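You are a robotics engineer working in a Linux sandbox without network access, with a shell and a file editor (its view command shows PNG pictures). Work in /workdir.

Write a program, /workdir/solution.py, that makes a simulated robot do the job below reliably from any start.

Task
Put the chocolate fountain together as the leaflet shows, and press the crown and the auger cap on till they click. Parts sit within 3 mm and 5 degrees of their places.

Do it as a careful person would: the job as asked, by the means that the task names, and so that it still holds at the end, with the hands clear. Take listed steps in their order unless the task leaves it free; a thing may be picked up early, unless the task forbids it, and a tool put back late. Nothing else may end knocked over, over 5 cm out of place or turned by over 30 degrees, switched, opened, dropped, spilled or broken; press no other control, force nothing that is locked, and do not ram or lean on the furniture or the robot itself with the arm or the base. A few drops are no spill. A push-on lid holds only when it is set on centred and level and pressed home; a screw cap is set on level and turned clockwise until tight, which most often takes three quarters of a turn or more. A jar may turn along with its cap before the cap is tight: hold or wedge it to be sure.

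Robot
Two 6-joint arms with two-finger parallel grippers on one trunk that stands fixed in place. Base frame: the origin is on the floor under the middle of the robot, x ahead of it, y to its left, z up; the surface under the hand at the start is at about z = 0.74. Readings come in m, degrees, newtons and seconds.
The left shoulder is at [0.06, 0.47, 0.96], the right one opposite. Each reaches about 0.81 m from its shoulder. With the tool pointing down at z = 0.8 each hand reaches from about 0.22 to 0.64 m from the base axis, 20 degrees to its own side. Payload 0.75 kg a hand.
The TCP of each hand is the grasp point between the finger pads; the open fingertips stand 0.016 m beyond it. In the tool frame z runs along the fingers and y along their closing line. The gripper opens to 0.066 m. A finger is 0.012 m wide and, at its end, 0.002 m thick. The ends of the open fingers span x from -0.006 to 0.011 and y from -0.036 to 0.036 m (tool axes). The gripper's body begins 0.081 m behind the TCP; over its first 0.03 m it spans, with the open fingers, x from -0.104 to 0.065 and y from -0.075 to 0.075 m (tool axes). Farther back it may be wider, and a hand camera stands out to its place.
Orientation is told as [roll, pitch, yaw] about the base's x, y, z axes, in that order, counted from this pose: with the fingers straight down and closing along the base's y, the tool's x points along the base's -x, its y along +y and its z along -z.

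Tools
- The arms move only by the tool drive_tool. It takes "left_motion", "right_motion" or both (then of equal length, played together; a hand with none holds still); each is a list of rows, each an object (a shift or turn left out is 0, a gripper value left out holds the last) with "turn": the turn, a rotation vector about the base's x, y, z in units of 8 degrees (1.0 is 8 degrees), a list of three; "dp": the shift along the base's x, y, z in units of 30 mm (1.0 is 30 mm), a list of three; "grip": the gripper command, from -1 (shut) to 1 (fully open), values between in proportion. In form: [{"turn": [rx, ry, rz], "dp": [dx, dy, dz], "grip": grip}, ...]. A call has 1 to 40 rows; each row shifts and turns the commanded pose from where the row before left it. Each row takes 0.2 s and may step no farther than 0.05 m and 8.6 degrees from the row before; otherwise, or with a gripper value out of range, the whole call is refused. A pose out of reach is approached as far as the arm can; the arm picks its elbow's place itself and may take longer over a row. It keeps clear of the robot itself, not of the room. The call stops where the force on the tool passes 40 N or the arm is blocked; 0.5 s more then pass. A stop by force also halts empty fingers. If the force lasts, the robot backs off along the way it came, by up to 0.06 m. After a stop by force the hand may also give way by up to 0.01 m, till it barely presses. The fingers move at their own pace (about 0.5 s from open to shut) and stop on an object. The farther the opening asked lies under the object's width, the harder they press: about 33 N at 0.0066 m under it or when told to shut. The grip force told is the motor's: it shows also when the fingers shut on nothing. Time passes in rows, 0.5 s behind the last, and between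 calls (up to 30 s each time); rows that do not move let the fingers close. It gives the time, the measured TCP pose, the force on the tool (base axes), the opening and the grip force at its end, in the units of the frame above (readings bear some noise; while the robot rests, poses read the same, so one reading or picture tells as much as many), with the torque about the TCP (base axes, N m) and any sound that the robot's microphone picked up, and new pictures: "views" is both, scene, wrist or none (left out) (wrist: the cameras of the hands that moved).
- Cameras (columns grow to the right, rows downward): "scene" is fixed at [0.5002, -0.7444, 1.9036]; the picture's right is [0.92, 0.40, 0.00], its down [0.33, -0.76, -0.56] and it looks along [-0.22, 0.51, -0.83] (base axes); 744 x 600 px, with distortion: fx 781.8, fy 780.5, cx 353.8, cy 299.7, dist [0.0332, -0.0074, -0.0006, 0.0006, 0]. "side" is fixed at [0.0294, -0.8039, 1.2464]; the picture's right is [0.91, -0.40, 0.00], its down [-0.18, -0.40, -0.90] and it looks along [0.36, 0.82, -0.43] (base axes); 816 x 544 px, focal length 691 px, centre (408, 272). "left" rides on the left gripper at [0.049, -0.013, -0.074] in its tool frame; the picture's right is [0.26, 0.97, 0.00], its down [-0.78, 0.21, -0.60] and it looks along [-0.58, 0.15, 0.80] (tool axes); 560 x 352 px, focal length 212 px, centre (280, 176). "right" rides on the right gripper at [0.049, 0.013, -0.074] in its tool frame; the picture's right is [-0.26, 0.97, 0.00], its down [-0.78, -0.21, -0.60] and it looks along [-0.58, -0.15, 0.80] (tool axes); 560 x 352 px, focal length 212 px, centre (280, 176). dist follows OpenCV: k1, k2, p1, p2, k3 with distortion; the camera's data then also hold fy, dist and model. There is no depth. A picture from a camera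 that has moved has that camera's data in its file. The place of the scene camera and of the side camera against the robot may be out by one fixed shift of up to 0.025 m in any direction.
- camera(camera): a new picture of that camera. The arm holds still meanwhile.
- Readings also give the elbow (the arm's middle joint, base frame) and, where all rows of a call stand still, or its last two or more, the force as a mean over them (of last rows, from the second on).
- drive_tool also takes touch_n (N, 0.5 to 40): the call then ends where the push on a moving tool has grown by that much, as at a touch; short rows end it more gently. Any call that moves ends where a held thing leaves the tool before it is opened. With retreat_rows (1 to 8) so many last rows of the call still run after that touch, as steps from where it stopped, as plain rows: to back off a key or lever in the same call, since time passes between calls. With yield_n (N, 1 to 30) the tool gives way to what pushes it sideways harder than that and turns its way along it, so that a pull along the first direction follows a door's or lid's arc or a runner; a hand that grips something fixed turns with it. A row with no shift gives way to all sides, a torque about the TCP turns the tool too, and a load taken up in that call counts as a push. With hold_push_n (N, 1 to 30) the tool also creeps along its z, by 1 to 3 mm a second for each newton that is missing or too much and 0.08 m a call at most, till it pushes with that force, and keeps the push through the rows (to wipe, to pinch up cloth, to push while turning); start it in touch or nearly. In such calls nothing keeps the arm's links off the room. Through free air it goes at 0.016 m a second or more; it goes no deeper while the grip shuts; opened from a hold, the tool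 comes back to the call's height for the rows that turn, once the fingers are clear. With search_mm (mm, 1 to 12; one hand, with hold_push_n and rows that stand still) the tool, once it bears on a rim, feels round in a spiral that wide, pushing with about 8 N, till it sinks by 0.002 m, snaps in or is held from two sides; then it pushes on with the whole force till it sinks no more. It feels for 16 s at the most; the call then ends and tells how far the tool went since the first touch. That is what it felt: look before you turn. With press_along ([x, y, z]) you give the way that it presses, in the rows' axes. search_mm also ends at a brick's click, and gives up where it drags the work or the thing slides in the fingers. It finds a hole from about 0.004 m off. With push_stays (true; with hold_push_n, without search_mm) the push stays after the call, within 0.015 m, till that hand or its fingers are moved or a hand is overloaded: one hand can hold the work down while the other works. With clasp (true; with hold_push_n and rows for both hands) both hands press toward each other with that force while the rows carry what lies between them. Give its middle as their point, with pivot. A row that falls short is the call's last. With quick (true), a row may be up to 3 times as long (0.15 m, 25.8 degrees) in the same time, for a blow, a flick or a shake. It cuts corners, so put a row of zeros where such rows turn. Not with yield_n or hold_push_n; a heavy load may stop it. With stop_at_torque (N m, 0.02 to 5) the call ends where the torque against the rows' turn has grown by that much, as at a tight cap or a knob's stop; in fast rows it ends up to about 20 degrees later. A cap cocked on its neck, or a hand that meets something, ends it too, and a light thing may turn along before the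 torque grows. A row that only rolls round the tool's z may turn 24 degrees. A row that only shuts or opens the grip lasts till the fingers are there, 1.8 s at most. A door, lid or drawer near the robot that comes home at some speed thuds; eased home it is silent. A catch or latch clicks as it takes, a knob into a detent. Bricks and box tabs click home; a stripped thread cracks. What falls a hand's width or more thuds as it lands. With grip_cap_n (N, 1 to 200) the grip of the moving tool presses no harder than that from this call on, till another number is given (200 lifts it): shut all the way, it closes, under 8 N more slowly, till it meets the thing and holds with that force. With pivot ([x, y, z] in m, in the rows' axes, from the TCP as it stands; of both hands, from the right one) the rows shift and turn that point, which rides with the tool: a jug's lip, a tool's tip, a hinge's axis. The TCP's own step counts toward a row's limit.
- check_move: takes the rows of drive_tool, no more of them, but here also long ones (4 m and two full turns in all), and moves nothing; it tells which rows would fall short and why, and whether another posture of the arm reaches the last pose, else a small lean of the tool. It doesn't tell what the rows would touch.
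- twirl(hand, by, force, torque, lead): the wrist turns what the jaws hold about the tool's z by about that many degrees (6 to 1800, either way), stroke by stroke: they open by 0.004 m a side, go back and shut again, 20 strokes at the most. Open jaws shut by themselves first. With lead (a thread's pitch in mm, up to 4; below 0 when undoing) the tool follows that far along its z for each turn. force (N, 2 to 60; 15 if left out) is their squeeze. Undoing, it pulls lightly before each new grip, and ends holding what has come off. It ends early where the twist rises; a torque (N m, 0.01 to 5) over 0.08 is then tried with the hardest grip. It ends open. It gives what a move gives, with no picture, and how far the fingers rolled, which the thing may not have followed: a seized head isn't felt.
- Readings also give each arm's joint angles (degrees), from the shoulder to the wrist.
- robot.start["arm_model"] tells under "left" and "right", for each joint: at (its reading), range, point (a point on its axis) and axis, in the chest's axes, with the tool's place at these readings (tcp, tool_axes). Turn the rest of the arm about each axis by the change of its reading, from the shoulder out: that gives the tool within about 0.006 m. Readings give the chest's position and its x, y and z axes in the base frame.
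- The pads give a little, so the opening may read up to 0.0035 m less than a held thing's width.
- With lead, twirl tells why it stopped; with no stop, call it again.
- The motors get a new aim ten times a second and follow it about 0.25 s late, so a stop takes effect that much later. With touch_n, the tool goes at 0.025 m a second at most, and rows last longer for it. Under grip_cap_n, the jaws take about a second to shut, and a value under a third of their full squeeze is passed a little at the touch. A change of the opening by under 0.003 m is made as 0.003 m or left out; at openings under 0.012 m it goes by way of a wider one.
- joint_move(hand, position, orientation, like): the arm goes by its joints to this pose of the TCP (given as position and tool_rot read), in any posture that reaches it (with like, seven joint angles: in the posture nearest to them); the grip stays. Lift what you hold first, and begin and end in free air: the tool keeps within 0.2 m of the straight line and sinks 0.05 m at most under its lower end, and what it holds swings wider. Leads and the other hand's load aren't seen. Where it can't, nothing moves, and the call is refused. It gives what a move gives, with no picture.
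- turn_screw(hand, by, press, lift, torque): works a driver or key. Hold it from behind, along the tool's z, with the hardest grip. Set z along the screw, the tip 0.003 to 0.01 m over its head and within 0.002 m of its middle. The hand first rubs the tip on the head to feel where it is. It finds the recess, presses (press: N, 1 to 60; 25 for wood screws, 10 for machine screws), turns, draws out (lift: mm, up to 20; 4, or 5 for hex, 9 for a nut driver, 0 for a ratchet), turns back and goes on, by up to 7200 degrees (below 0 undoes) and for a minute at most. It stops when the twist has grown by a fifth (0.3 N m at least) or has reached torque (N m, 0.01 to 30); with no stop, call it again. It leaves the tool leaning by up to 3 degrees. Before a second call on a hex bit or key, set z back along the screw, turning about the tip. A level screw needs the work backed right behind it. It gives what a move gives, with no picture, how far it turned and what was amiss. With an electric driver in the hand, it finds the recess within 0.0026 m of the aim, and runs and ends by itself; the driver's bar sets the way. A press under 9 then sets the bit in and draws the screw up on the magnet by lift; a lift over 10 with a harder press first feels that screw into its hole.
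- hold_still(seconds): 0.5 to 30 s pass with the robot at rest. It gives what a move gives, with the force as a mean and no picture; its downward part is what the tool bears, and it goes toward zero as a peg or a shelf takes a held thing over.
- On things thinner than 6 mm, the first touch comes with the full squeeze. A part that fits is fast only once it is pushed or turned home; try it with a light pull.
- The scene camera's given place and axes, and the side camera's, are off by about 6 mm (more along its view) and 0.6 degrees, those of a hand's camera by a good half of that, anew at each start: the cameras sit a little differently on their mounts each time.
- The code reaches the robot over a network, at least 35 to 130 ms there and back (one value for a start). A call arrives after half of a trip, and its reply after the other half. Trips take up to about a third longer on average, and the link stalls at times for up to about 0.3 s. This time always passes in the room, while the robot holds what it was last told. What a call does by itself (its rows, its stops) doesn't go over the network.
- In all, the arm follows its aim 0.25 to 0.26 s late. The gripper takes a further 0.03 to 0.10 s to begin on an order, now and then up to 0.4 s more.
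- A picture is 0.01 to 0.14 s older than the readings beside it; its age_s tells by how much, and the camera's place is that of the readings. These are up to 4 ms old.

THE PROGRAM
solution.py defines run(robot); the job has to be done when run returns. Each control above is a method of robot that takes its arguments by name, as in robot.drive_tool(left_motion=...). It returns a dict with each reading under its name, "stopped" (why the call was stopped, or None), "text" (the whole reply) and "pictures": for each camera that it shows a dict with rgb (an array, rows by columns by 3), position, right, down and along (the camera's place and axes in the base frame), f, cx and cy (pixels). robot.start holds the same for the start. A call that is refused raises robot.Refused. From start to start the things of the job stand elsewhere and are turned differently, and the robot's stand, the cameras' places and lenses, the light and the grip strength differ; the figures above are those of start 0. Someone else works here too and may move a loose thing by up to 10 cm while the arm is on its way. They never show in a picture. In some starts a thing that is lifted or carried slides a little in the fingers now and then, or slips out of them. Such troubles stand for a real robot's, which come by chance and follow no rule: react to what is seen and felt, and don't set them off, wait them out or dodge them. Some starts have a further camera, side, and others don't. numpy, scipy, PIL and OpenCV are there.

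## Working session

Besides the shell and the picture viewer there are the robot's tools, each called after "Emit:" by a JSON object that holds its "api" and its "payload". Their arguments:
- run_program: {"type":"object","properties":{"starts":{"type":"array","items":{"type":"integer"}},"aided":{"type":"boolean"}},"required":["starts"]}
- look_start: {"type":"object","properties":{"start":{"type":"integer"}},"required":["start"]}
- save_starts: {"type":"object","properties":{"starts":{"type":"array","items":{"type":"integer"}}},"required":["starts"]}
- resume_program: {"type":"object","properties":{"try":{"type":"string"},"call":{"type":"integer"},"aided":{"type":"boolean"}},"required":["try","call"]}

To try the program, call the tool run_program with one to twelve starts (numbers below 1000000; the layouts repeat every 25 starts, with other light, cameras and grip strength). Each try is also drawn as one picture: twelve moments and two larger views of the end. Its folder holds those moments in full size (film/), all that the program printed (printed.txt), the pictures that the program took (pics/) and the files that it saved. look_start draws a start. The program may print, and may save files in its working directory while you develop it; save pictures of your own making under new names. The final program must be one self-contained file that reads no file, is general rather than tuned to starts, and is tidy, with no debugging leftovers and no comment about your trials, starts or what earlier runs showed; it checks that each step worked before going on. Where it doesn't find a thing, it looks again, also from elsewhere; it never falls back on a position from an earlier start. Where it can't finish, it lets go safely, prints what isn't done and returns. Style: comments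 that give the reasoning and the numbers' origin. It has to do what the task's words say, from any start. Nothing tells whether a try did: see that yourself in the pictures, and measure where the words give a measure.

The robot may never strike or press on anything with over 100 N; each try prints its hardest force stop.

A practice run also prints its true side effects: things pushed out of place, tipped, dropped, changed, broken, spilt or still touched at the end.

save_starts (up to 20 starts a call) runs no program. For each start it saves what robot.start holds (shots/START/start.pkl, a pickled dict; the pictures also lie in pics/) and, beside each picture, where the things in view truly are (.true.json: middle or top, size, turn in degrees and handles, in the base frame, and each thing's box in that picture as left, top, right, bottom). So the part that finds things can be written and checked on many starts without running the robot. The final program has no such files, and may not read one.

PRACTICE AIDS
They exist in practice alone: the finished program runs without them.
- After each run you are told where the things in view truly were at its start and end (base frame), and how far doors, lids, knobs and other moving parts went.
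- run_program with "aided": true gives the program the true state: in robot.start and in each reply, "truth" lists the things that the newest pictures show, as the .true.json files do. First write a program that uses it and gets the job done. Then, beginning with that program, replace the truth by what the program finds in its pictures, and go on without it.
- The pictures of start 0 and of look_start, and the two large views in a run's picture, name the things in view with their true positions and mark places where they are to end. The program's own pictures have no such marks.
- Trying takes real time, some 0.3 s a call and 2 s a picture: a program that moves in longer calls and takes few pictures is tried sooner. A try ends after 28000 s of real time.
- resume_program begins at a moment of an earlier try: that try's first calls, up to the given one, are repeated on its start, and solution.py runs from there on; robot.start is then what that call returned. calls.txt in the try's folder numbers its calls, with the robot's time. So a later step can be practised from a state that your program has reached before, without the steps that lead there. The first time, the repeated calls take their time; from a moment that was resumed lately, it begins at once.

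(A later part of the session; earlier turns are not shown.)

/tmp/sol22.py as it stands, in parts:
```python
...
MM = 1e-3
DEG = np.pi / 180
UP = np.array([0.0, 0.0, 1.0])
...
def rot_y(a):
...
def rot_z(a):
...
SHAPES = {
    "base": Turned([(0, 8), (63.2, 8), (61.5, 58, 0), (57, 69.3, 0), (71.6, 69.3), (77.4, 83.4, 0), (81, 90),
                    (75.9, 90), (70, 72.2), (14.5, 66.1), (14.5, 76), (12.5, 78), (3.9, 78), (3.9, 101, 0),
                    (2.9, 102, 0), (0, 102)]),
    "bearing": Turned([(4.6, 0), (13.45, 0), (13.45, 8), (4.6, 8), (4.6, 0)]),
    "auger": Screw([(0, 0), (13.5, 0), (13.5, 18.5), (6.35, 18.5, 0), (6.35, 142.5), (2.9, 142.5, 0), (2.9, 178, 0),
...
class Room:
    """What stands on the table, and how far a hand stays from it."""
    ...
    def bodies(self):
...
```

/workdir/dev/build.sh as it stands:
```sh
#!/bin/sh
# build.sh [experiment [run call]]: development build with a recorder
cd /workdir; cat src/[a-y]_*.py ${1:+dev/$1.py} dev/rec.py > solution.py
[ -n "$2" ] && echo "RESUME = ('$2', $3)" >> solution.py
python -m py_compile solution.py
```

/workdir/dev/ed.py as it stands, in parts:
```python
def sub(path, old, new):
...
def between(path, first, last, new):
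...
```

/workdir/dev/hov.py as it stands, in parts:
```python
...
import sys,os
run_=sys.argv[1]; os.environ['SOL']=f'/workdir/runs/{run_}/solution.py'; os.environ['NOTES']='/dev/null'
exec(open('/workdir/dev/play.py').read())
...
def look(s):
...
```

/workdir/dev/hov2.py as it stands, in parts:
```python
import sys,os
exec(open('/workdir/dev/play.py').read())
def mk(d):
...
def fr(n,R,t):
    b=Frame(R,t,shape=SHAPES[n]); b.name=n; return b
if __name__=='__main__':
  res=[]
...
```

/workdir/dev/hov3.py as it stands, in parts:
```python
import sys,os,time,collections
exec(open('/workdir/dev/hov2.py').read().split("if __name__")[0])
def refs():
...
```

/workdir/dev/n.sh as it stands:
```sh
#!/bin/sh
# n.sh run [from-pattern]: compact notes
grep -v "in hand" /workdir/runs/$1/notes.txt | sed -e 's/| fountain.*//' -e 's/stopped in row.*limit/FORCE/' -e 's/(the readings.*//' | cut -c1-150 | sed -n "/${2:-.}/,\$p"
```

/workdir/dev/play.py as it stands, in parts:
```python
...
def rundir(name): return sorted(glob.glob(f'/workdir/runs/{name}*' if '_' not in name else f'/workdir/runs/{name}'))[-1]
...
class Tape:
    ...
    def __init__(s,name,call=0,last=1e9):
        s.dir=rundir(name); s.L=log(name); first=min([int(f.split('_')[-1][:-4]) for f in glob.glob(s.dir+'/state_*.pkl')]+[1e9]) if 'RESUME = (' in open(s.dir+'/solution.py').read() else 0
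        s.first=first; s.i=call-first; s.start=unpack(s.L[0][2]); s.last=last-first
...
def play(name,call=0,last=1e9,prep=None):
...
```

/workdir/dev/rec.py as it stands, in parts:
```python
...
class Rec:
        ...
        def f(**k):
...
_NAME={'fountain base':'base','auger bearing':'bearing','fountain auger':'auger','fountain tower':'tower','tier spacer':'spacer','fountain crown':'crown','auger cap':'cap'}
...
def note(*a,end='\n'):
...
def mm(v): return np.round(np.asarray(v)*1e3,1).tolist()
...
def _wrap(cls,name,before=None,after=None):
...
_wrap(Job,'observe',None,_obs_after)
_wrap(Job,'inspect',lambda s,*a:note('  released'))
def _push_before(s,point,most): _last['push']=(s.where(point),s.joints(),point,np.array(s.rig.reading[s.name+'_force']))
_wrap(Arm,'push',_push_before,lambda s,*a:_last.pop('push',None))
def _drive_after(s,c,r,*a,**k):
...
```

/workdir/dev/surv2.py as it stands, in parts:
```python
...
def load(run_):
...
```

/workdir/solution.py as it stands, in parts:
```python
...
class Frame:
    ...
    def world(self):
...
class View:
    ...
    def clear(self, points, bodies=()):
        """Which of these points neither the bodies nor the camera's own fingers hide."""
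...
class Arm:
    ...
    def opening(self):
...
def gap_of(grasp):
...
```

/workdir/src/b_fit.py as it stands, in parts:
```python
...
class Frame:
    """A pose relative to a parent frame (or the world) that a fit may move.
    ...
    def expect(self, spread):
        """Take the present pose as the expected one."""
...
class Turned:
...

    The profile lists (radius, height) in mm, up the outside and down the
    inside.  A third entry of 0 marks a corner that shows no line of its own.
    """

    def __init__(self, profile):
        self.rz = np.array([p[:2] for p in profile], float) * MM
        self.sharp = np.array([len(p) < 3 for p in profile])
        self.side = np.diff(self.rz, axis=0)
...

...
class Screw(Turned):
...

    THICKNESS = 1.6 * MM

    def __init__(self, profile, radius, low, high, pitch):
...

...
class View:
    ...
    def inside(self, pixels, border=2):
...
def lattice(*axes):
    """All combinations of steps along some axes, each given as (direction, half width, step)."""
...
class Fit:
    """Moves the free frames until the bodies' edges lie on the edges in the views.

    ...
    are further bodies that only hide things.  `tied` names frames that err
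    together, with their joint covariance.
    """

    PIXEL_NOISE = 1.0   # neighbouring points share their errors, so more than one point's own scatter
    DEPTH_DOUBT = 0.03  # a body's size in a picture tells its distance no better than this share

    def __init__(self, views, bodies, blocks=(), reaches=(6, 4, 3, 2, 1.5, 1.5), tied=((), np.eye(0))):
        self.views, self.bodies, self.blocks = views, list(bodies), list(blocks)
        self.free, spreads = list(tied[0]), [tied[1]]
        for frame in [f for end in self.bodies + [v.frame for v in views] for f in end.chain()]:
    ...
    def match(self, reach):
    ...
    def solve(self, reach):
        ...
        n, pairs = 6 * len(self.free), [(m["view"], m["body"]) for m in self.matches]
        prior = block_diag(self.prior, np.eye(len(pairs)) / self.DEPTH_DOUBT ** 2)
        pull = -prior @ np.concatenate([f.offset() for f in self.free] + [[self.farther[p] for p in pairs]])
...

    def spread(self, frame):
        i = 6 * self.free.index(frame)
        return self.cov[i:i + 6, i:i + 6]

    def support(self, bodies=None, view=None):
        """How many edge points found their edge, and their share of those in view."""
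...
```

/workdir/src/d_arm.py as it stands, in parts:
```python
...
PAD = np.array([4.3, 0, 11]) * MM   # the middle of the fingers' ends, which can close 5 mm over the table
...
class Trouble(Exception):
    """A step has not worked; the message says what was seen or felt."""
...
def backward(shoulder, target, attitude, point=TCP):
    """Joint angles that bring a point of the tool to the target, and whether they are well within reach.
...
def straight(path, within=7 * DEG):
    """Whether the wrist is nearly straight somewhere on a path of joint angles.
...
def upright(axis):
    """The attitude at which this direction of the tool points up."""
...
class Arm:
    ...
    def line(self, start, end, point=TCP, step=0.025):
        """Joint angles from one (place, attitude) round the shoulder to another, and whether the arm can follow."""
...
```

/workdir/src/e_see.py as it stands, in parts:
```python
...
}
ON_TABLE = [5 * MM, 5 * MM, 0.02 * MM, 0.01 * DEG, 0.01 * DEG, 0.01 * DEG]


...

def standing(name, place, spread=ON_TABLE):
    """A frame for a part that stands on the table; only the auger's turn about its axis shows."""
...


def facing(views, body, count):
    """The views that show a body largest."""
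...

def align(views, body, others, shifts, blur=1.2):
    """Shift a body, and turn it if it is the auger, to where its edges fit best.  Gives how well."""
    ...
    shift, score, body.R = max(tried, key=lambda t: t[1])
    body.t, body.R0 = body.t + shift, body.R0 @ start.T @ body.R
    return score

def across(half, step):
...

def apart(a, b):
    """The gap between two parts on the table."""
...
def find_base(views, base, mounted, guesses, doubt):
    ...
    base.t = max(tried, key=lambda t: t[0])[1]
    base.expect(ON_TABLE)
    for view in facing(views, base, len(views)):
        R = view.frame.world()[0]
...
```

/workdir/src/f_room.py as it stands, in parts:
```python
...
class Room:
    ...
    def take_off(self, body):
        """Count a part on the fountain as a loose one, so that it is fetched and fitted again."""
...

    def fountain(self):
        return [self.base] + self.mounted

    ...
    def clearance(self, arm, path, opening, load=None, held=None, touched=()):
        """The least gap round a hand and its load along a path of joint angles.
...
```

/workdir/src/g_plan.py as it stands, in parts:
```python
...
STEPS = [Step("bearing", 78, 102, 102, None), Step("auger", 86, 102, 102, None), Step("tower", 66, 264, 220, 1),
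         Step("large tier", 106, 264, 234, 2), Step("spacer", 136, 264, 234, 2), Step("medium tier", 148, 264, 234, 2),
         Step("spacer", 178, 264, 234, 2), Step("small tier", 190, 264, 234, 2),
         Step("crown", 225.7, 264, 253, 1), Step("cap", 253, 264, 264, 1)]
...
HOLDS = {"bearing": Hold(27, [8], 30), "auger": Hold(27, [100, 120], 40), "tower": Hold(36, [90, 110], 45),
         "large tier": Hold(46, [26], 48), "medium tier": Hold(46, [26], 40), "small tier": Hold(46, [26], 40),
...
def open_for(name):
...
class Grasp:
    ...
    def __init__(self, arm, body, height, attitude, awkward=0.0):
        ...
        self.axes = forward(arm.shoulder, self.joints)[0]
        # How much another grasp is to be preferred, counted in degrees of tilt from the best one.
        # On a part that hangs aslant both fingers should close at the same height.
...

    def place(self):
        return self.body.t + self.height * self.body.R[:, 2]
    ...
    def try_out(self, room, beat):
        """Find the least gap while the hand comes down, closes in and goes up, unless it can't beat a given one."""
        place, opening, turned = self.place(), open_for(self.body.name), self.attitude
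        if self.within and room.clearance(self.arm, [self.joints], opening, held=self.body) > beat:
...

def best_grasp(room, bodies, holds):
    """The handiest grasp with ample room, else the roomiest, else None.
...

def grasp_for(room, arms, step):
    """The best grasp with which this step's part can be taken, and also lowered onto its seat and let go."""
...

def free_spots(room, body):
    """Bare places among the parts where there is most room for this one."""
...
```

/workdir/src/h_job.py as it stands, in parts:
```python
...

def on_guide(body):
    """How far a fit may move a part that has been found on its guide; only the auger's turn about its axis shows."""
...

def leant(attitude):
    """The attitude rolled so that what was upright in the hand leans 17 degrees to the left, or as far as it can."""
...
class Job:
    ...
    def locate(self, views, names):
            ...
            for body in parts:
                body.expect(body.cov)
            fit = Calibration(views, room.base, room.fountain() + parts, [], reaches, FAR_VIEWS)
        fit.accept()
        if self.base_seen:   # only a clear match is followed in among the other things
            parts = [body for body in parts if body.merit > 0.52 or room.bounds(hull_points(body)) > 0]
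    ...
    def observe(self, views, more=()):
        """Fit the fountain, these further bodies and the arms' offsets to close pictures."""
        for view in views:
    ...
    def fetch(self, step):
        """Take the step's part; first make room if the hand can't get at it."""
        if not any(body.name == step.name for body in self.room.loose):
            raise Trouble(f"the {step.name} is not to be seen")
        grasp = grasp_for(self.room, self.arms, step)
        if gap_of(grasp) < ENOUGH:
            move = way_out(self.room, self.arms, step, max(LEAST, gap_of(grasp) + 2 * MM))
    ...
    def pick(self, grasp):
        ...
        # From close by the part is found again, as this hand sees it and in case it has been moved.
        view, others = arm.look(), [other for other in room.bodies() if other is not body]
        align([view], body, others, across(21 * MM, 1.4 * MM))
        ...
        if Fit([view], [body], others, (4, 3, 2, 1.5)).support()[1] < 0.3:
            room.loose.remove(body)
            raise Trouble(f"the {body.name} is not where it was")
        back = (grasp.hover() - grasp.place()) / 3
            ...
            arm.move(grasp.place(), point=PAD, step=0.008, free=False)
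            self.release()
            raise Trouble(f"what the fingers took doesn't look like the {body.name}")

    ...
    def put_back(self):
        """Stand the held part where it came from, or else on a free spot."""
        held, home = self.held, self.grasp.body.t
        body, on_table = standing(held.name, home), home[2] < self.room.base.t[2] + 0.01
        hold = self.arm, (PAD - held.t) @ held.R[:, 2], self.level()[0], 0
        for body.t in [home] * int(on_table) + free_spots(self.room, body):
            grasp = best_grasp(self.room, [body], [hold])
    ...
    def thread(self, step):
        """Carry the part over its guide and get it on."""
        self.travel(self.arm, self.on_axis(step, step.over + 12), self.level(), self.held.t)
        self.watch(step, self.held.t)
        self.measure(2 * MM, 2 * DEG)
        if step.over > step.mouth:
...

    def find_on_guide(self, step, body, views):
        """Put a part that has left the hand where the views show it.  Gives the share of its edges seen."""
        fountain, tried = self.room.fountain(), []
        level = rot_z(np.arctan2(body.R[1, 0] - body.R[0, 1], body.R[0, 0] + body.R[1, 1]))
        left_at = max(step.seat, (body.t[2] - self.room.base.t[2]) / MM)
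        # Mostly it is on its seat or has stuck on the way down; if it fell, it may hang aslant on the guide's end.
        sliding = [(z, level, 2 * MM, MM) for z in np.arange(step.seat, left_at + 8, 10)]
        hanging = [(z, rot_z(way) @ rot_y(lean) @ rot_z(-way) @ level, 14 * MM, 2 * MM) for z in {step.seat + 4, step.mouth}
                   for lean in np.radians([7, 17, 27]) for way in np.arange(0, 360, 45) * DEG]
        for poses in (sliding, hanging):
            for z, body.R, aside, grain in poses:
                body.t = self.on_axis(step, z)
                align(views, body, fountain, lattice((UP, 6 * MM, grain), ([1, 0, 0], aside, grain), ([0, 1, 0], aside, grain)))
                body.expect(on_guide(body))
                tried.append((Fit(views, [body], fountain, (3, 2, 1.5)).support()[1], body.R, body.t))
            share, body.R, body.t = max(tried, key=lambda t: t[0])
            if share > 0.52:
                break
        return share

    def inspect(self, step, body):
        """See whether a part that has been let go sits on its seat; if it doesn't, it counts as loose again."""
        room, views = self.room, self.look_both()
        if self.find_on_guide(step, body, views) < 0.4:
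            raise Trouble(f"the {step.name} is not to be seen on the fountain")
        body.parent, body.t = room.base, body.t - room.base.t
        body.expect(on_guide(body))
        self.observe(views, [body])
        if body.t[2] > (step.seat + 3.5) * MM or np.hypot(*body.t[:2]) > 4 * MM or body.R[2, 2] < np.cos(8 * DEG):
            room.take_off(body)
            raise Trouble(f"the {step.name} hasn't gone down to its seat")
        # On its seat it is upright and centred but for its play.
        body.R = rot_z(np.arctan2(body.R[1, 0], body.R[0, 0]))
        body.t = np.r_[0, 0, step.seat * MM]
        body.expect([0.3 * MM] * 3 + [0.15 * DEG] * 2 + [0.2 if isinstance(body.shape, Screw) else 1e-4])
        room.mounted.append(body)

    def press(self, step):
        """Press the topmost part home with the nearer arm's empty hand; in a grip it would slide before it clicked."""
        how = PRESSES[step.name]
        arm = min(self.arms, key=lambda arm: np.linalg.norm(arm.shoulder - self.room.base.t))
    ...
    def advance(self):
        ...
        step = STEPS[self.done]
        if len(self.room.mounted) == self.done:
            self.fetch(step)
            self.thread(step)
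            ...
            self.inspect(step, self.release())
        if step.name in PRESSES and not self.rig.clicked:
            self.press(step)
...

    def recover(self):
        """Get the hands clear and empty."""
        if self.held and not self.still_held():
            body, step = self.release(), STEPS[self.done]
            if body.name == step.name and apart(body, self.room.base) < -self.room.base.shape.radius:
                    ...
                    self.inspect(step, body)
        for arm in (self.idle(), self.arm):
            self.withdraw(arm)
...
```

```bash
cd /workdir; cp -r src src_bak_027; cat dev/ed.py; cat > /tmp/e.py <<'E'
from ed import *
sub('src/b_fit.py','''    inside.  A third entry of 0 marks a corner that shows no line of its own.
    """

''','''    inside.  A third entry of 0 marks a corner that shows no line of its own.
    """

    SPIN = 1e-4   # how far a fit may turn it about its axis, which doesn't show

''')
sub('src/b_fit.py','''    THICKNESS = 1.6 * MM
''','''    SPIN, THICKNESS = 0.5, 1.6 * MM
''')
sub('src/b_fit.py','''    together, with their joint covariance.
    """

    PIXEL_NOISE = 1.0   # neighbouring points share their errors, so more than one point's own scatter
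    DEPTH_DOUBT = 0.03  # a body's size in a picture tells its distance no better than this share

    def __init__(self, views, bodies, blocks=(), reaches=(6, 4, 3, 2, 1.5, 1.5), tied=((), np.eye(0))):
        self.views, self.bodies, self.blocks = views, list(bodies), list(blocks)
''','''    together, with their joint covariance.  A body may look larger or smaller
    than its distance makes it by about the share `size_doubt`.
    """

    PIXEL_NOISE = 1.0   # neighbouring points share their errors, so more than one point's own scatter

    def __init__(self, views, bodies, blocks=(), reaches=(6, 4, 3, 2, 1.5, 1.5), tied=((), np.eye(0)), size_doubt=0.03):
        self.views, self.bodies, self.blocks, self.size_doubt = views, list(bodies), list(blocks), size_doubt
''')
sub('src/b_fit.py','self.DEPTH_DOUBT','self.size_doubt')
sub('src/b_fit.py','''    def spread(self, frame):
        i = 6 * self.free.index(frame)
        return self.cov[i:i + 6, i:i + 6]

''','')
sub('src/e_see.py','''ON_TABLE = [5 * MM, 5 * MM, 0.02 * MM, 0.01 * DEG, 0.01 * DEG, 0.01 * DEG]
''','')
between('src/e_see.py','def standing(','def facing(','''def leeway(body, aside, up, lean):
    """Take a part's pose as the expected one, from which a fit may shift and lean it by about this much."""
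    body.expect([aside, aside, up, lean, lean, body.shape.SPIN])


def on_table(body):
    leeway(body, 5 * MM, 0.02 * MM, 0.01 * DEG)


def standing(name, place):
    """A frame for a part that stands upright at this place."""
    body = Frame(t=place, shape=SHAPES[name])
    body.name = name
    return body


''')
sub('src/e_see.py','''    body.t, body.R0 = body.t + shift, body.R0 @ start.T @ body.R
''','''    body.t = body.t + shift
''')
sub('src/e_see.py','''    body.expect(body.cov)
    fit = Fit(views, [body], others, (3, 2, 1.5))
    found, share = fit.support()
''','''    on_table(body)
    found, share = Fit(views, [body], others, (3, 2, 1.5)).support()
''')
sub('src/e_see.py','''    base.expect(ON_TABLE)
''','''    on_table(base)
''')
sub('src/e_see.py','''def apart(a, b):''','''def find_again(view, body, others):
    """Fit a part to one close picture, from a hand whose height too may be off.  Gives the match's merit.

    The part's size in the picture tells its distance, for its outline is known to 0.15 mm.
    """
    R, t, tried = body.R, body.t, []
    for rise, shifts in product((0, -6 * MM, 6 * MM), (across(7 * MM, MM), across(21 * MM, 1.5 * MM))):
        body.R, body.t = R, t + rise * UP
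        align([view], body, others, shifts, blur=2.0)
        leeway(body, 8 * MM, 3.5 * MM, 0.5 * DEG + 0.1 * np.hypot(*R[:2, 2]))
        body.t0[2] = t[2]
        fit = Fit([view], [body], others, (4, 3, 2, 1.5, 1.5), size_doubt=0.15 * MM / body.shape.bound)
        # The farther from where the part was, the likelier a chance match.
        tried.append((fit.support()[1] - 6 * np.linalg.norm(body.t - t), body.R, body.t))
    merit, body.R, body.t = max(tried, key=lambda t: t[0])
    return merit


def apart(a, b):''')
sub('src/h_job.py','''                body.expect(body.cov)
''','''                on_table(body)
''')
between('src/h_job.py','def on_guide(','def leant(','')
between('src/h_job.py','''        view, others = arm.look(), [other''','''            room.loose.remove(body)
            raise Trouble(f"the {body.name} is not where''','''        if find_again(arm.look(), body, [other for other in room.bodies() if other is not body]) < 0.3:
''')
sub('src/h_job.py','''        body.expect(on_guide(body))
        self.observe''','''        leeway(body, MM, 3 * MM, 3 * DEG)
        self.observe''')
sub('src/h_job.py','''body.expect(on_guide(body))''','''leeway(body, MM, 3 * MM, 3 * DEG)''')
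sub('src/h_job.py','''        body.expect([0.3 * MM] * 3 + [0.15 * DEG] * 2 + [0.2 if isinstance(body.shape, Screw) else 1e-4])
''','''        leeway(body, 0.3 * MM, 0.3 * MM, 0.15 * DEG)
''')
sub('src/h_job.py','''body, on_table = standing(held.name, home), home[2] < self.room.base.t[2] + 0.01''','''body, from_table = standing(held.name, home), home[2] < self.room.base.t[2] + 0.02''')
sub('src/h_job.py','''[home] * int(on_table)''','''[home] * int(from_table)''')
E
PYTHONPATH=dev python /tmp/e.py; grep -n "standing(\|\.cov\b" src/[e-h]*.py; sh dev/n.sh 027_start46 | tail -70
```

```text
def sub(path, old, new):
    path='/workdir/src/'+path if '/' not in path else path
    s=open(path).read(); assert s.count(old)==1,(path,old,s.count(old)); open(path,'w').write(s.replace(old,new))
def between(path, first, last, new):
    path='/workdir/src/'+path if '/' not in path else path
    s=open(path).read(); assert s.count(first)==1,(first,s.count(first)); a=s.index(first); b=s.index(last,a+1) if last else len(s); open(path,'w').write(s[:a]+new+s[b:])
src/e_see.py:104:def standing(name, place):
src/e_see.py:137:    body = standing(name, place)
src/e_see.py:192:        self.rig.doubt = self.rig.doubt - gain @ (self.expected - self.cov[:n, :n]) @ gain.T
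src/f_room.py:83:        self.base, self.mounted, self.loose, self.bare = standing("base", TABLE * UP), [], [], []
src/g_plan.py:107:        moved = standing(body.name, spot)
src/g_plan.py:137:                put.body = standing(body.name, spot)
src/h_job.py:262:        self.room.loose.append(standing(body.name, np.r_[body.t[:2], self.room.base.t[2]]))
src/h_job.py:267:        body, from_table = standing(held.name, home), home[2] < self.room.base.t[2] + 0.02
    settle z 31 x1 [-0.3, -0.3, -0.6]
    down z 27 [0.4, 0.0, -0.1] F [-4.9, -2.7, 2.9]
  see  [-2.9, -2.0, 275.3] [-0.2, 0.1] true [-2.0, -2.0, 275.0] tilt 1 0.69/336 0.73/108 
    settle z 269 x1 [0.3, -0.9, -2.1]
    settle z 240 x1 [0.2, 0.1, -0.4]
  see  [0.1, 0.4, 239.9] [0.3, -0.5] true [1.0, 1.0, 239.0] tilt 1 0.68/337 0.65/131 
    settle z 236 x2 [0.1, -0.0, -0.4]
    down z 236 [-2.3, 0.2, -5.1] F [-2.6, -2.2, -0.1]
    down z 231 [-3.0, -0.1, -6.1] F [-5.5, -5.3, -1.3]
    down z 227 [-0.3, -0.0, -1.6] F [0.0, -1.0, 2.2]
  DIP medium tier right [0, 0] -8.6
    down z 214 [-0.6, 0.1, -0.2] F [0.1, -0.3, 1.7]
    down z 201 [-0.1, 0.6, 0.7] F [0.2, 0.7, 2.8]
    down z 190 [-0.2, 0.3, -0.7] F [1.0, 1.2, 1.9]
    down z 177 [-0.3, -0.2, -0.3] F [-0.2, 0.5, 1.7]
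    down z 165 [-0.3, -0.2, 0.3] F [1.0, 0.5, 2.3]
    down z 153 [-0.1, 0.2, 0.3] F [1.7, 0.2, 3.2]
    down z 143 [1.3, 0.8, 6.0] F [-5.2, -6.5, 5.4]
  released
  see  [0.5, 0.8, 148.0] [0.2, 0.3] true [1.0, 1.0, 148.0] tilt 0 0.74/224 0.64/125 
== [call 481] t=694 spacer
  pick spacer right 8.5 [50.0, 0.0, 0.0] room 25.1 at [394.5, -186.2, 740.0]
  hover moved [1.8, -1.3, -0.1] 0.83/181
    settle z 13 x1 [-0.5, -0.6, -1.0]
    down z 8 [0.5, -0.0, 1.0] F [-4.9, -3.7, 5.6]
  see  [-1.3, 1.8, 272.6] [-0.4, -0.6] true [0.0, 2.0, 272.0] tilt 0 0.66/217 0.72/58 
  DROPPED 0 0.0 true [-5.0, 6.0, 227.0] tilt 44
  TROUBLE test drop 0.71/645
-- recover [call 505]
  released
  see  [-14.0, 11.8, 175.0] [0.7, -3.1] true [1.0, 1.0, 136.0] tilt 0 0.00/0 0.50/80 
  TROUBLE the spacer hasn't gone down to its seat 0.63/385
  locate True 14 views 0.76/4249 base [522.7, 22.4, 740.2] [('cro', 0.78), ('cap', 0.77), ('sma', 0.86), ('spa', 0.0)] offsets [[-0.8, -0.2, 0.2, 1.3,
== [call 546] t=777 spacer
  pick spacer left 8.5 [50.0, 0.0, 0.0] room 11.399999618530273 at [508.8, 34.6, 915.2]
  hover moved [-8.1, 1.4, -0.5] 0.40/147
    settle z 188 x1 [-0.4, -1.0, -0.1]
    down z 183 [-0.9, -0.7, -0.2] F [-6.7, 6.2, 0.9]
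  TROUBLE the fingers didn't close well on the spacer 0.40/147
-- recover [call 551]
  locate True 14 views 0.75/4298 base [522.0, 21.5, 740.0] [('cap', 0.79), ('cro', 0.76), ('sma', 0.87)] offsets [[-0.9, -0.2, 0.1, 1.2, -2.1, -2.1], 
  locate True 26 views 0.76/7547 base [522.7, 21.4, 740.1] [('cap', 0.77), ('cro', 0.76), ('sma', 0.88)] offsets [[-0.8, -0.1, 0.1, 1.2, -2.2, -2.1], 
== [call 616] t=886 spacer
  TROUBLE the spacer is not to be seen 0.76/7547
-- recover [call 616]
  locate True 14 views 0.76/4302 base [522.2, 20.9, 740.0] [('cap', 0.78), ('cro', 0.76), ('sma', 0.86)] offsets [[-0.9, -0.1, 0.1, 1.3, -2.1, -2.1], 
  locate True 26 views 0.76/7559 base [522.6, 21.2, 740.1] [('cro', 0.76), ('cap', 0.76), ('sma', 0.88)] offsets [[-0.8, -0.1, 0.1, 1.3, -2.2, -2.1], 
== [call 680] t=977 spacer
  TROUBLE the spacer is not to be seen 0.76/7559
-- recover [call 680]
  locate True 14 views 0.75/4308 base [522.4, 20.7, 740.0] [('cap', 0.78), ('cro', 0.78), ('sma', 0.87)] offsets [[-0.9, -0.1, 0.1, 1.3, -2.1, -2.1], 
  locate True 26 views 0.76/7566 base [522.7, 21.5, 740.1] [('cap', 0.78), ('cro', 0.77), ('sma', 0.88)] offsets [[-0.8, -0.1, 0.1, 1.3, -2.2, -2.1], 
== [call 744] t=1068 spacer
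  TROUBLE the spacer is not to be seen 0.76/7566
-- recover [call 744]
  locate True 14 views 0.76/4327 base [522.4, 21.1, 740.1] [('cap', 0.78), ('cro', 0.77), ('sma', 0.87)] offsets [[-0.9, -0.2, 0.1, 1.3, -2.0, -2.1], 
  locate True 26 views 0.76/7595 base [522.7, 21.4, 740.1] [('cap', 0.78), ('cro', 0.77), ('sma', 0.88)] offsets [[-0.8, -0.1, 0.1, 1.3, -2.1, -2.1], 
== [call 808] t=1158 spacer
  TROUBLE the spacer is not to be seen 0.76/7595
-- recover [call 808]
  locate True 14 views 0.76/4313 base [521.9, 21.4, 740.0] [('cap', 0.78), ('cro', 0.75), ('sma', 0.87)] offsets [[-0.9, -0.2, 0.1, 1.2, -2.0, -2.2], 
  locate True 26 views 0.76/7560 base [522.8, 21.6, 740.1] [('cap', 0.77), ('cro', 0.76), ('sma', 0.87)] offsets [[-0.8, -0.1, 0.1, 1.2, -2.1, -2.1], 
== [call 872] t=1247 spacer
  TROUBLE the spacer is not to be seen 0.76/7560
-- recover [call 872]
  locate True 14 views 0.76/4293 base [521.6, 21.1, 740.0] [('cro', 0.78), ('cap', 0.78), ('sma', 0.85)] offsets [[-0.9, -0.1, 0.0, 1.2, -2.0, -2.1], 
  locate True 26 views 0.76/7569 base [522.5, 21.1, 740.1] [('cro', 0.78), ('cap', 0.77), ('sma', 0.87)] offsets [[-0.8, -0.1, 0.0, 1.2, -2.1, -2.1], 
== [call 936] t=1334 spacer
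  TROUBLE the spacer is not to be seen 0.76/7569
-- recover [call 936]
```

```bash
cd /workdir; cat > /tmp/e.py <<'E'
from ed import *
between('src/g_plan.py','def grasp_for(','def free_spots(','''def lowering(room, arm, step, attitude, point, height=0):
    """How a hand would lower a part that it holds with this point, so many mm above the part's foot.

    Gives its joint angles down to the mouth and on to the seat, whether the
    arm can follow them, and the least gap, also when the fingers let go.
    """
    top, mouth, seat = ((room.base.t + (z + height) * MM * UP, attitude)
                        for z in (step.over + 18, step.mouth - 10, step.seat))
    (upper, good), (lower, also_good) = arm.line(top, mouth, point, 0.03), arm.line(mouth, seat, point, 0.03)
    gap = min(room.clearance(arm, upper + lower, HOLDS[step.name].width * MM, touched=room.fountain()),
              room.clearance(arm, lower[-1:], open_for(step.name), touched=room.fountain()))
    # The arm must still reach if the part pivots a little and needs steeper fingers to be upright.
    steeper = backward(arm.shoulder, top[0], attitude - [6 * DEG, 0, 0], point)[1]
    return upper, lower, good and also_good and steeper, gap


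def grasp_for(room, arms, step):
    """The best grasp with which this step's part can be taken, and also lowered onto its seat and let go."""
    hold, holds = HOLDS[step.name], []
    for arm, height, tilt in product(arms, hold.heights, np.radians(range(hold.tilt - 25, hold.tilt + 26, 5))):
        upper, lower, good, gap = lowering(room, arm, step, np.array([tilt, 0, 0]), PAD, height)
        if good and gap > ENOUGH:
            # The fine moves at the mouth suffer most from a straight wrist.
            holds.append((arm, height * MM, tilt, 30 * straight(upper[-1:], 14 * DEG) + 12 * straight(lower, 9 * DEG)))
    bodies = [body for body in room.loose if body.name == step.name]
    return best_grasp(room, [body for body in bodies if room.on_fountain(body)] or bodies, holds)


''')
between('src/g_plan.py','''        # How much another grasp is to be preferred''','''    def place(self):''','''        # How much another grasp is to be preferred, counted in degrees of tilt from the best one.  The part
        # may hang aslant; and the farther the arm is stretched, the more it sags unknown to its readings.
        tilt, roll, _ = upright(self.axes.T @ body.R[:, 2])
        self.awkward = (awkward + (abs(tilt - HOLDS[body.name].tilt * DEG) + 2 * abs(roll) + 0.3 * abs(attitude[2])) / DEG
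                        + 20 * straight([self.joints], 10 * DEG)
                        + max(0, np.linalg.norm(body.t - arm.shoulder) - 0.65) / (5 * MM))

''')
between('src/g_plan.py','''        place, opening, turned = self.place()''','''def best_grasp(''','''        def gap(path):   # on the fountain the fingers have to make do with any gap at all
            slack = LEAST * room.on_fountain(self.body)
            return room.clearance(self.arm, path, open_for(self.body.name), held=self.body) + slack

        if self.within and gap([self.joints]) > beat:
            place, hover, turned, ahead = self.place(), self.hover(), self.attitude, self.attitude * [1, 1, 0]
            over, top = (np.r_[low[:2], max(1.03, place[2])] for low in (hover, place))
            stops = [(over, ahead), (over, turned), (hover, turned), (place, turned), (top, turned), (top, ahead)]
            legs = [self.arm.line(a, b, PAD, 0.03) for a, b in zip(stops, stops[1:])]
            if all(good for _, good in legs):
                self.clearance = gap(sum((path for path, _ in legs), []))


''')
sub('src/f_room.py','''    def fountain(self):
''','''    def on_fountain(self, body):
        """Whether a loose part is up on the fountain rather than on the table."""
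        return body.t[2] > self.base.t[2] + 0.03

    def fountain(self):
''')
sub('src/h_job.py','''        held, home = self.held, self.grasp.body.t
        body, from_table = standing(held.name, home), home[2] < self.room.base.t[2] + 0.02
''','''        held, home = self.held, np.r_[self.grasp.body.t[:2], self.room.base.t[2]]
        body = standing(held.name, home)
''')
sub('src/h_job.py','''[home] * int(from_table) + free_spots''','''[home] * (not self.room.on_fountain(self.grasp.body)) + free_spots''')
sub('src/h_job.py','''        self.travel(self.arm, self.on_axis(step, step.over + 12), self.level(), self.held.t)
        self.watch(step, self.held.t)
''','''        if lowering(self.room, self.arm, step, self.level(), self.held.t)[3] <= 0:
            raise Trouble(f"the {step.name} sits too far askew in the hand")
        self.travel(self.arm, self.on_axis(step, step.over + 12), self.level(), self.held.t)
        self.watch(step, self.held.t)
''')
between('src/h_job.py','    def find_on_guide(','    def press(','''    def find_on_guide(self, step, body, views):
        """Put a part that has left the hand where the views show it.  Gives the share of its edges seen."""
        fountain, tried = self.room.fountain(), []
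        level = rot_z(np.arctan2(body.R[1, 0] - body.R[0, 1], body.R[0, 0] + body.R[1, 1]))
        left_at = max(step.seat, (body.t[2] - self.room.base.t[2]) / MM)
        # Mostly it is on its seat or has stuck on the way down.  If it fell, it may hang aslant on the
        # guide's end, or lie on the bowl's floor.  Each pose: height, axes, and how far aside to search.
        sliding = [(z, level, 2) for z in np.arange(step.seat, left_at + 8, 10)]
        fallen = [(z, rot_z(way) @ rot_y(lean) @ rot_z(-way) @ level, 14)
                  for z in {max(step.seat, step.mouth - down) for down in (0, 12, 24)}
                  for lean in np.arange(7, 48, 10) * DEG for way in np.arange(0, 360, 45) * DEG]
        for poses, grain in ((sliding, MM), (fallen + [(69, level, 56)] * (step.name == "bearing"), 2 * MM)):
            for z, body.R, aside in poses:
                body.t = self.on_axis(step, z)
                shifts = across(aside * MM, grain) + lattice((UP, 6 * MM, grain))[:, None]
                align(views, body, fountain, shifts.reshape(-1, 3))
                leeway(body, MM, 3 * MM, 3 * DEG)
                tried.append((Fit(views, [body], fountain, (3, 2, 1.5)).support()[1], body.R, body.t))
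            share, body.R, body.t = max(tried, key=lambda t: t[0])
            if share > 0.52:
                break
        return share

    def inspect(self, step, body):
        """See whether a part that is in no hand sits on its seat; if it is elsewhere on the fountain, it is loose."""
        room, views = self.room, self.look_both()
        if self.find_on_guide(step, body, views) < 0.4:
            raise Trouble(f"the {step.name} is not to be seen")
        body.parent, body.t = room.base, body.t - room.base.t
        leeway(body, MM, 3 * MM, 3 * DEG)
        self.observe(views, [body])
        if body.t[2] > (step.seat + 3.5) * MM or np.hypot(*body.t[:2]) > 4 * MM or body.R[2, 2] < np.cos(8 * DEG):
            room.take_off(body)
            return False
        # On its seat it is upright and centred but for its play.
        body.R = rot_z(np.arctan2(body.R[1, 0], body.R[0, 0]))
        body.t = np.r_[0, 0, step.seat * MM]
        leeway(body, 0.3 * MM, 0.3 * MM, 0.15 * DEG)
        room.mounted.append(body)
        return True

    def search_fountain(self, step):
        """Look from both sides for a part that isn't on the table, for it may have fallen onto the fountain."""
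        for self.arm in self.arms:
            self.watch(step)
        self.observe(self.look_both())
        self.inspect(step, standing(step.name, self.on_axis(step, step.mouth)))
        self.park(self.arm)

''')
between('src/h_job.py','''        if len(self.room.mounted) == self.done:
            self.fetch''','''        if step.name in PRESSES''','''        needed = sum(later.name == step.name for later in STEPS[len(self.room.mounted):])
        if sum(body.name == step.name for body in self.room.loose) < needed:
            self.search_fountain(step)
        if len(self.room.mounted) == self.done:
            self.fetch(step)
            self.thread(step)
            self.lower(step)
            if not self.inspect(step, self.release()):
                raise Trouble(f"the {step.name} hasn't gone down to its seat")
''')
between('src/h_job.py','''            body, step = self.release(), STEPS[self.done]''','''        for arm in (self.idle(), self.arm):''','''            self.release()
''')
sub('src/h_job.py','''        if not any(body.name == step.name for body in self.room.loose):
            raise Trouble(f"the {step.name} is not to be seen")
''','')
E
PYTHONPATH=dev python /tmp/e.py; grep -n "def watch" -A22 src/h_job.py
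```

```text
112:    def watch(self, step, point):
113-        """Bring the idle hand to where it sees the part go on, clear of everything and of the working hand."""
114-        arm, room, attitude = self.idle(), self.room, self.arm.attitude
115-        path = self.arm.line(*((self.on_axis(step, z), attitude) for z in (step.over + 40, step.seat)), point)[0]
116-        if step.guide == 2:
117-            path.append(backward(self.arm.shoulder, self.on_axis(step, step.mouth), leant(attitude), point)[0])
118-        working = cKDTree(np.vstack(sweep(self.arm, path, WIDEST, self.held)))
119-        best = ENOUGH, None, None
120-        for tilt, away in WATCH_POINTS:
121-            attitude = np.array([tilt * DEG, 0, 0])
122-            q, within = backward(arm.shoulder, self.on_axis(step, max(step.seat, step.mouth - 50)), attitude, away * UP)
123-            if within and best[0] < 20 * MM and not straight([q]):
124-                gap = min(room.clearance(arm, [q], WIDEST),
125-                          working.query(np.vstack(sweep(arm, [q], WIDEST)))[0].min() - 10 * MM)
126-                best = max(best, (gap, q, attitude), key=lambda option: option[0])
127-        if best[1] is not None:
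128-            place = forward(arm.shoulder, best[1])[1]
129-            if np.linalg.norm(arm.meant()[0] - place) > 0.015:
130-                self.travel(arm, place, best[2], opening=WIDEST)
131-
132-    def look_both(self):
133-        """A picture from each hand, the working one first."""
134-        views = [self.arm.look(), self.idle().look()]
```

```bash
cd /workdir; cat > /tmp/e.py <<'E'
from ed import *
between('src/h_job.py','    def watch(','        working = cKDTree','''    def watch(self, step, point=None):
        """Bring the idle hand to where it sees the step's guide, clear of everything and of the working hand.

        That one may have a `point` of its tool to take down the guide.
        """
        arm, room, attitude, path = self.idle(), self.room, self.arm.attitude, [self.arm.goal]
        if point is not None:
            path = self.arm.line(*((self.on_axis(step, z), attitude) for z in (step.over + 40, step.seat)), point)[0]
            if step.guide == 2:
                path.append(backward(self.arm.shoulder, self.on_axis(step, step.mouth), leant(attitude), point)[0])
''')
between('src/h_job.py','    def inspect(','    def press(','''    def inspect(self, step, body):
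        """Look for a part that is in no hand.  On its seat it counts as mounted, elsewhere on the fountain as loose."""
        room, views = self.room, self.look_both()
        if self.find_on_guide(step, body, views) < 0.4:
            return
        body.parent, body.t = room.base, body.t - room.base.t
        leeway(body, MM, 3 * MM, 3 * DEG)
        self.observe(views, [body])
        if body.t[2] > (step.seat + 3.5) * MM or np.hypot(*body.t[:2]) > 4 * MM or body.R[2, 2] < np.cos(8 * DEG):
            room.take_off(body)
        else:   # on its seat it is upright and centred but for its play
            body.R, body.t = rot_z(np.arctan2(body.R[1, 0], body.R[0, 0])), step.seat * MM * UP
            leeway(body, 0.3 * MM, 0.3 * MM, 0.15 * DEG)
            room.mounted.append(body)

    def search_fountain(self, step):
        """Look from both sides for a part that has got lost on the way, for it may have fallen onto the fountain."""
        for self.arm in self.arms:
            self.watch(step)
        self.observe(self.look_both())
        self.inspect(step, standing(step.name, self.on_axis(step, step.mouth)))

''')
between('src/h_job.py','''        needed = sum(later.name''','''    def recover(''','''        needed = sum(later.name == step.name for later in STEPS[len(self.room.mounted):])
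        if self.grasp and sum(body.name == step.name for body in self.room.loose) < needed:
            self.search_fountain(step)
        if len(self.room.mounted) == self.done:
            self.fetch(step)
            self.thread(step)
            self.lower(step)
            self.inspect(step, self.release())
        if len(self.room.mounted) == self.done:
            raise Trouble(f"the {step.name} is not on its seat")
        self.grasp = None
        if step.name in PRESSES and not self.rig.clicked:
            self.press(step)
        self.done, self.rig.clicked = self.done + 1, False

''')
sub('src/h_job.py','''        grasp = grasp_for(self.room, self.arms, step)
        if gap_of(grasp) < ENOUGH:''','''        if not any(body.name == step.name for body in self.room.loose):
            raise Trouble(f"the {step.name} is not to be seen")
        grasp = grasp_for(self.room, self.arms, step)
        if gap_of(grasp) < ENOUGH:''')
sub('dev/rec.py',"_wrap(Job,'inspect',lambda s,*a:note('  released'))","_wrap(Job,'inspect',lambda s,*a:note('  released'))\n_wrap(Job,'find_on_guide',None,lambda s,c,r,step,b,v:note('  on guide %.2f'%r,mm(b.t-s.room.base.t),lean(b.R)))\n_wrap(Job,'thread',lambda s,step:note('    lowering gap',mm(lowering(s.room,s.arm,step,s.level(),s.held.t)[3]),np.degrees(s.level()).round().tolist()))")
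E
PYTHONPATH=dev python /tmp/e.py; sh dev/build.sh
cat > dev/fog.py <<'E'
"""fog.py run..: shares of find_on_guide at each inspect: true part, and the next step's (absent) part as a false-match test"""
import sys,os,time
run_=sys.argv[1]; os.environ['SOL']=f'/workdir/runs/{run_}/solution.py'; os.environ['NOTES']='/dev/null'
exec(open('/workdir/dev/play.py').read())
out=[]
_lb=Job.look_both; _ins=Job.inspect; cur={}
def lb(s):
    V=_lb(s)
    if 'step' in cur:
        cur['views']=[dict(pic=dict({k:x for k,x in TAPE.L[TAPE.i-1+i][2]['pictures'][v.arm.name].items()}),R=v.tool.R.copy(),t=v.tool.t.copy(),mount=v.arm.mount,op=v.arm.opening()) for i,v in enumerate(V)]
        cur.update(fountain=[(b.name,*b.world()) for b in s.room.fountain()],truth=TAPE.L[TAPE.i][2].get('truth'),call=TAPE.i); raise Done
    return V
def ins(s,step,body): cur.update(step=s.done,bR=body.R,bt=body.t); _ins(s,step,body)
Job.look_both=lb; Job.inspect=ins
def stop(s): raise Done
Job.survey=stop; Job.press=lambda s,step:stop(s)
for c in sorted(int(f.split('_')[-1][:-4]) for f in glob.glob(rundir(run_)+'/state_*.pkl')):
    cur.clear()
    try: play(run_,c)
    except Exception as e: print(run_,c,'err',repr(e)[:80])
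    if 'views' in cur: out.append(dict(cur))
os.makedirs('/tmp/fog',exist_ok=True); pickle.dump(out,open(f'/tmp/fog/{run_}.pkl','wb')); print(run_,len(out),flush=True)
E
echo 027_start27 027_start46 027_start55 026_start19 026_start17 026_start22 | xargs -P 2 -n 1 python dev/fog.py
```

```text
Step 3: test drop.
Step 4: test drop.
Step 5: test drop.
Step 6: test drop.
Step 7: test drop.
Step 7: the fingers didn't close well on the spacer.
Step 7: the spacer is not to be seen.
Step 7: the spacer is not to be seen.
Step 7: the spacer is not to be seen.
Step 7: the spacer is not to be seen.
Step 7: the spacer is not to be seen.
Step 7: the spacer is not to be seen.
027_start46 9
Step 3: test drop.
Step 4: test drop.
Step 5: test drop.
Step 5: the fingers didn't close well on the spacer.
Step 5: the spacer is gone from the hand.
Step 5: the spacer is not to be seen.
Step 5: the spacer is not to be seen.
Step 5: the spacer is not to be seen.
Step 5: the spacer is not to be seen.
Step 5: the spacer is not to be seen.
027_start27 6
Step 9: the right arm was stopped (stopped in row 6 (right hand): the held thing left the tool; the commanded pose is now the measured one).
Step 9: the crown is not to be seen.
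Step 9: the crown is not to be seen.
Step 9: the crown is not to be seen.
Step 9: the crown is not to be seen.
Step 9: the crown is not to be seen.
Step 9: the crown is not to be seen.
Step 9: the crown is not to be seen.
026_start19 8
Step 3: test drop.
Step 4: test drop.
Step 5: test drop.
Step 5: no hand can get at the spacer.
Step 5: no hand can get at the spacer.
Step 5: no hand can get at the spacer.
Step 5: no hand can get at the spacer.
Step 5: no hand can get at the spacer.
Step 5: no hand can get at the spacer.
Step 5: no hand can get at the spacer.
027_start55 6
026_start17 10
026_start22 10
```

```bash
cd /workdir; cat > dev/fog2.py <<'E'
import sys,os,time,types
exec(open('/workdir/dev/hov2.py').read().split("if __name__")[0])
def setup(p,extra=None):
    j=Job.__new__(Job); j.room=Room(); F=[fr(*b) for b in p['fountain']]; j.room.base,j.room.mounted=F[0],F[1:]
    V=[mk(d) for d in p['views']]; V[0].fingers=V[1].fingers=V[0].fingers+V[1].fingers
    return j,V
def tru(p,name,j,b):
    T=[t for t in p['truth'] if _NAME.get(t['name'],t['name'])==name and np.hypot(*(np.subtract(t['centre'],j.room.base.t)[:2]))<.08]
    B=[t for t in p['truth'] if 'base' in t['name']][0]
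    return [(mm(np.subtract(t['centre'],B['centre'])+[0,0,.051]),t['tilt']) for t in T]
if __name__=='__main__':
  for r in sys.argv[1:]:
    for p in pickle.load(open(f'/tmp/fog/{r}.pkl','rb')):
        j,V=setup(p); step=STEPS[p['step']]; b=standing(step.name,j.on_axis(step,step.mouth)); t0=time.time()
        sh=j.find_on_guide(step,b,V); mid=b.t+b.R@b.shape.middle-j.room.base.t
        txt='%s %d %-11s %.2f %s tilt %.0f true %s %.0fs'%(r,p['call'],step.name,sh,mm(mid),np.degrees(np.arccos(min(1,b.R[2,2]))),tru(p,step.name,j,b),time.time()-t0)
        if p['step']<9 and b.R[2,2]>.99:
            b.t=j.on_axis(step,step.seat); j.room.mounted.append(b); step=STEPS[p['step']+1]; b=standing(step.name,j.on_axis(step,step.mouth))
            sh=j.find_on_guide(step,b,V); txt+='  | absent %s %.2f z %.0f tilt %.0f'%(step.name,sh,(b.t[2]-.74)*1e3,np.degrees(np.arccos(min(1,b.R[2,2]))))
        print(txt,flush=True)
E
(python dev/fog2.py 027_start27 027_start46 027_start55 > /tmp/o1.txt & python dev/fog2.py 026_start19 026_start17 > /tmp/o2.txt; wait); cat /tmp/o1.txt /tmp/o2.txt
```

```text
027_start27 62 bearing     0.68 [0.4, -0.6, 81.9] tilt 1 true [([0.0, -1.0, 82.0], 0)] 0s  | absent auger 0.24 z 85 tilt 47
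027_start27 87 auger       0.68 [0.5, -0.7, 174.5] tilt 0 true [([1.0, 0.0, 175.0], 0)] 0s  | absent tower 0.29 z 197 tilt 17
027_start27 114 tower       0.69 [0.3, 0.7, 150.0] tilt 1 true [([0.0, 0.0, 150.0], 0)] 0s  | absent large tier 0.44 z 241 tilt 4
027_start27 180 large tier  0.64 [0.8, -1.3, 119.2] tilt 1 true [([0.0, -1.0, 121.0], 0)] 0s  | absent spacer 0.39 z 208 tilt 25
027_start27 234 spacer      0.64 [-0.5, -7.4, 231.5] tilt 47 true [([-2.0, -8.0, 233.0], 44)] 4s
027_start27 416 spacer      0.37 [-4.0, 10.5, 243.4] tilt 39 true [([0.0, 10.0, 245.0], 42), ([6.0, -3.0, 233.0], 39)] 4s
027_start46 89 bearing     0.72 [0.9, -0.8, 80.7] tilt 1 true [([1.0, 0.0, 82.0], 0)] 0s  | absent auger 0.30 z 80 tilt 37
027_start46 111 auger       0.66 [0.3, -0.5, 174.9] tilt 0 true [([1.0, 0.0, 175.0], 0)] 0s  | absent tower 0.43 z 217 tilt 1
027_start46 139 tower       0.86 [-1.1, -1.1, 151.7] tilt 0 true [([1.0, 0.0, 150.0], 0)] 0s  | absent large tier 0.35 z 245 tilt 1
027_start46 205 large tier  0.71 [-5.8, -6.2, 242.0] tilt 30 true [([-6.0, -6.0, 242.0], 31)] 6s
027_start46 297 large tier  0.69 [1.3, -0.1, 120.6] tilt 0 true [([1.0, 1.0, 121.0], 0)] 0s  | absent spacer 0.54 z 241 tilt 29
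027_start46 324 spacer      0.86 [1.9, 1.3, 140.1] tilt 2 true [([1.0, 0.0, 142.0], 0)] 0s  | absent medium tier 0.27 z 206 tilt 8
027_start46 386 medium tier 0.67 [-6.4, -2.4, 242.3] tilt 28 true [([-7.0, -1.0, 243.0], 28)] 6s
027_start46 481 medium tier 0.68 [1.2, 0.8, 163.1] tilt 0 true [([1.0, 1.0, 163.0], 0)] 0s  | absent spacer 0.51 z 236 tilt 8
027_start46 509 spacer      0.67 [-6.3, 5.3, 233.9] tilt 44 true [([1.0, 1.0, 142.0], 0), ([-5.0, 6.0, 233.0], 44)] 3s
027_start55 83 bearing     0.70 [0.9, -0.9, 81.0] tilt 1 true [([0.0, -1.0, 82.0], 0)] 0s  | absent auger 0.23 z 85 tilt 28
027_start55 118 auger       0.60 [1.0, -0.7, 174.2] tilt 0 true [([0.0, 0.0, 175.0], 0)] 0s  | absent tower 0.28 z 192 tilt 37
027_start55 163 tower       0.71 [-0.3, -2.1, 151.7] tilt 0 true [([0.0, 0.0, 150.0], 0)] 0s  | absent large tier 0.41 z 237 tilt 0
027_start55 229 large tier  0.58 [4.4, 2.5, 240.1] tilt 29 true [([0.0, 8.0, 242.0], 28)] 6s
027_start55 324 large tier  0.57 [2.0, 0.5, 121.2] tilt 0 true [([1.0, 1.0, 121.0], 0)] 0s  | absent spacer 0.53 z 216 tilt 20
027_start55 369 spacer      0.70 [-1.3, 1.1, 234.7] tilt 21 true [([-2.0, 1.0, 235.0], 21)] 4s
026_start19 102 bearing     0.70 [0.1, -0.9, 82.2] tilt 2 true [([0.0, -1.0, 82.0], 0)] 0s  | absent auger 0.24 z 99 tilt 48
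026_start19 137 auger       0.71 [0.7, 0.2, 175.2] tilt 0 true [([0.0, 0.0, 175.0], 0)] 0s  | absent tower 0.34 z 192 tilt 48
026_start19 180 tower       0.76 [-0.6, -0.9, 150.9] tilt 0 true [([-1.0, -1.0, 150.0], 0)] 0s  | absent large tier 0.27 z 233 tilt 3
026_start19 238 large tier  0.64 [-0.4, 1.9, 121.3] tilt 0 true [([1.0, 0.0, 121.0], 0)] 0s  | absent spacer 0.62 z 215 tilt 19
026_start19 280 spacer      0.78 [0.7, -0.7, 141.2] tilt 1 true [([1.0, -1.0, 142.0], 0)] 0s  | absent medium tier 0.33 z 242 tilt 3
026_start19 312 medium tier 0.72 [0.4, 0.8, 162.7] tilt 0 true [([1.0, 0.0, 163.0], 0)] 0s  | absent spacer 0.55 z 237 tilt 7
026_start19 348 spacer      0.70 [-0.6, 0.2, 184.2] tilt 2 true [([1.0, -1.0, 142.0], 0), ([0.0, 0.0, 184.0], 0)] 0s  | absent small tier 0.38 z 227 tilt 4
026_start19 383 small tier  0.69 [0.6, -0.5, 205.6] tilt 0 true [([1.0, 0.0, 205.0], 0)] 0s  | absent crown 0.38 z 258 tilt 5
026_start17 66 bearing     0.78 [0.6, 0.8, 82.3] tilt 2 true [([1.0, 0.0, 82.0], 0)] 0s  | absent auger 0.30 z 80 tilt 47
026_start17 119 auger       0.70 [0.2, -0.3, 175.2] tilt 0 true [([0.0, -1.0, 175.0], 0)] 0s  | absent tower 0.37 z 225 tilt 7
026_start17 159 tower       0.79 [-0.3, -0.4, 150.8] tilt 0 true [([0.0, -1.0, 150.0], 0)] 0s  | absent large tier 0.31 z 206 tilt 5
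026_start17 202 large tier  0.67 [0.3, 1.2, 121.3] tilt 0 true [([0.0, 0.0, 121.0], 0)] 0s  | absent spacer 0.55 z 224 tilt 16
026_start17 233 spacer      0.76 [1.0, -1.0, 141.6] tilt 0 true [([1.0, -1.0, 142.0], 0)] 0s  | absent medium tier 0.40 z 206 tilt 6
026_start17 266 medium tier 0.69 [-0.3, -0.2, 162.8] tilt 0 true [([0.0, -1.0, 163.0], 0)] 0s  | absent spacer 0.40 z 212 tilt 26
026_start17 297 spacer      0.72 [-0.0, 0.6, 184.2] tilt 1 true [([1.0, 0.0, 142.0], 0), ([0.0, 0.0, 184.0], 0)] 0s  | absent small tier 0.35 z 229 tilt 4
026_start17 325 small tier  0.73 [0.6, -0.2, 205.8] tilt 1 true [([1.0, -1.0, 205.0], 0)] 0s  | absent crown 0.38 z 258 tilt 27
026_start17 377 crown       0.78 [-1.5, -1.4, 236.3] tilt 0 true [([0.0, 0.0, 236.0], 0)] 0s  | absent cap 0.39 z 259 tilt 27
026_start17 423 cap         0.91 [-1.3, -0.5, 264.9] tilt 1 true [([0.0, -1.0, 263.0], 0)] 0s
```

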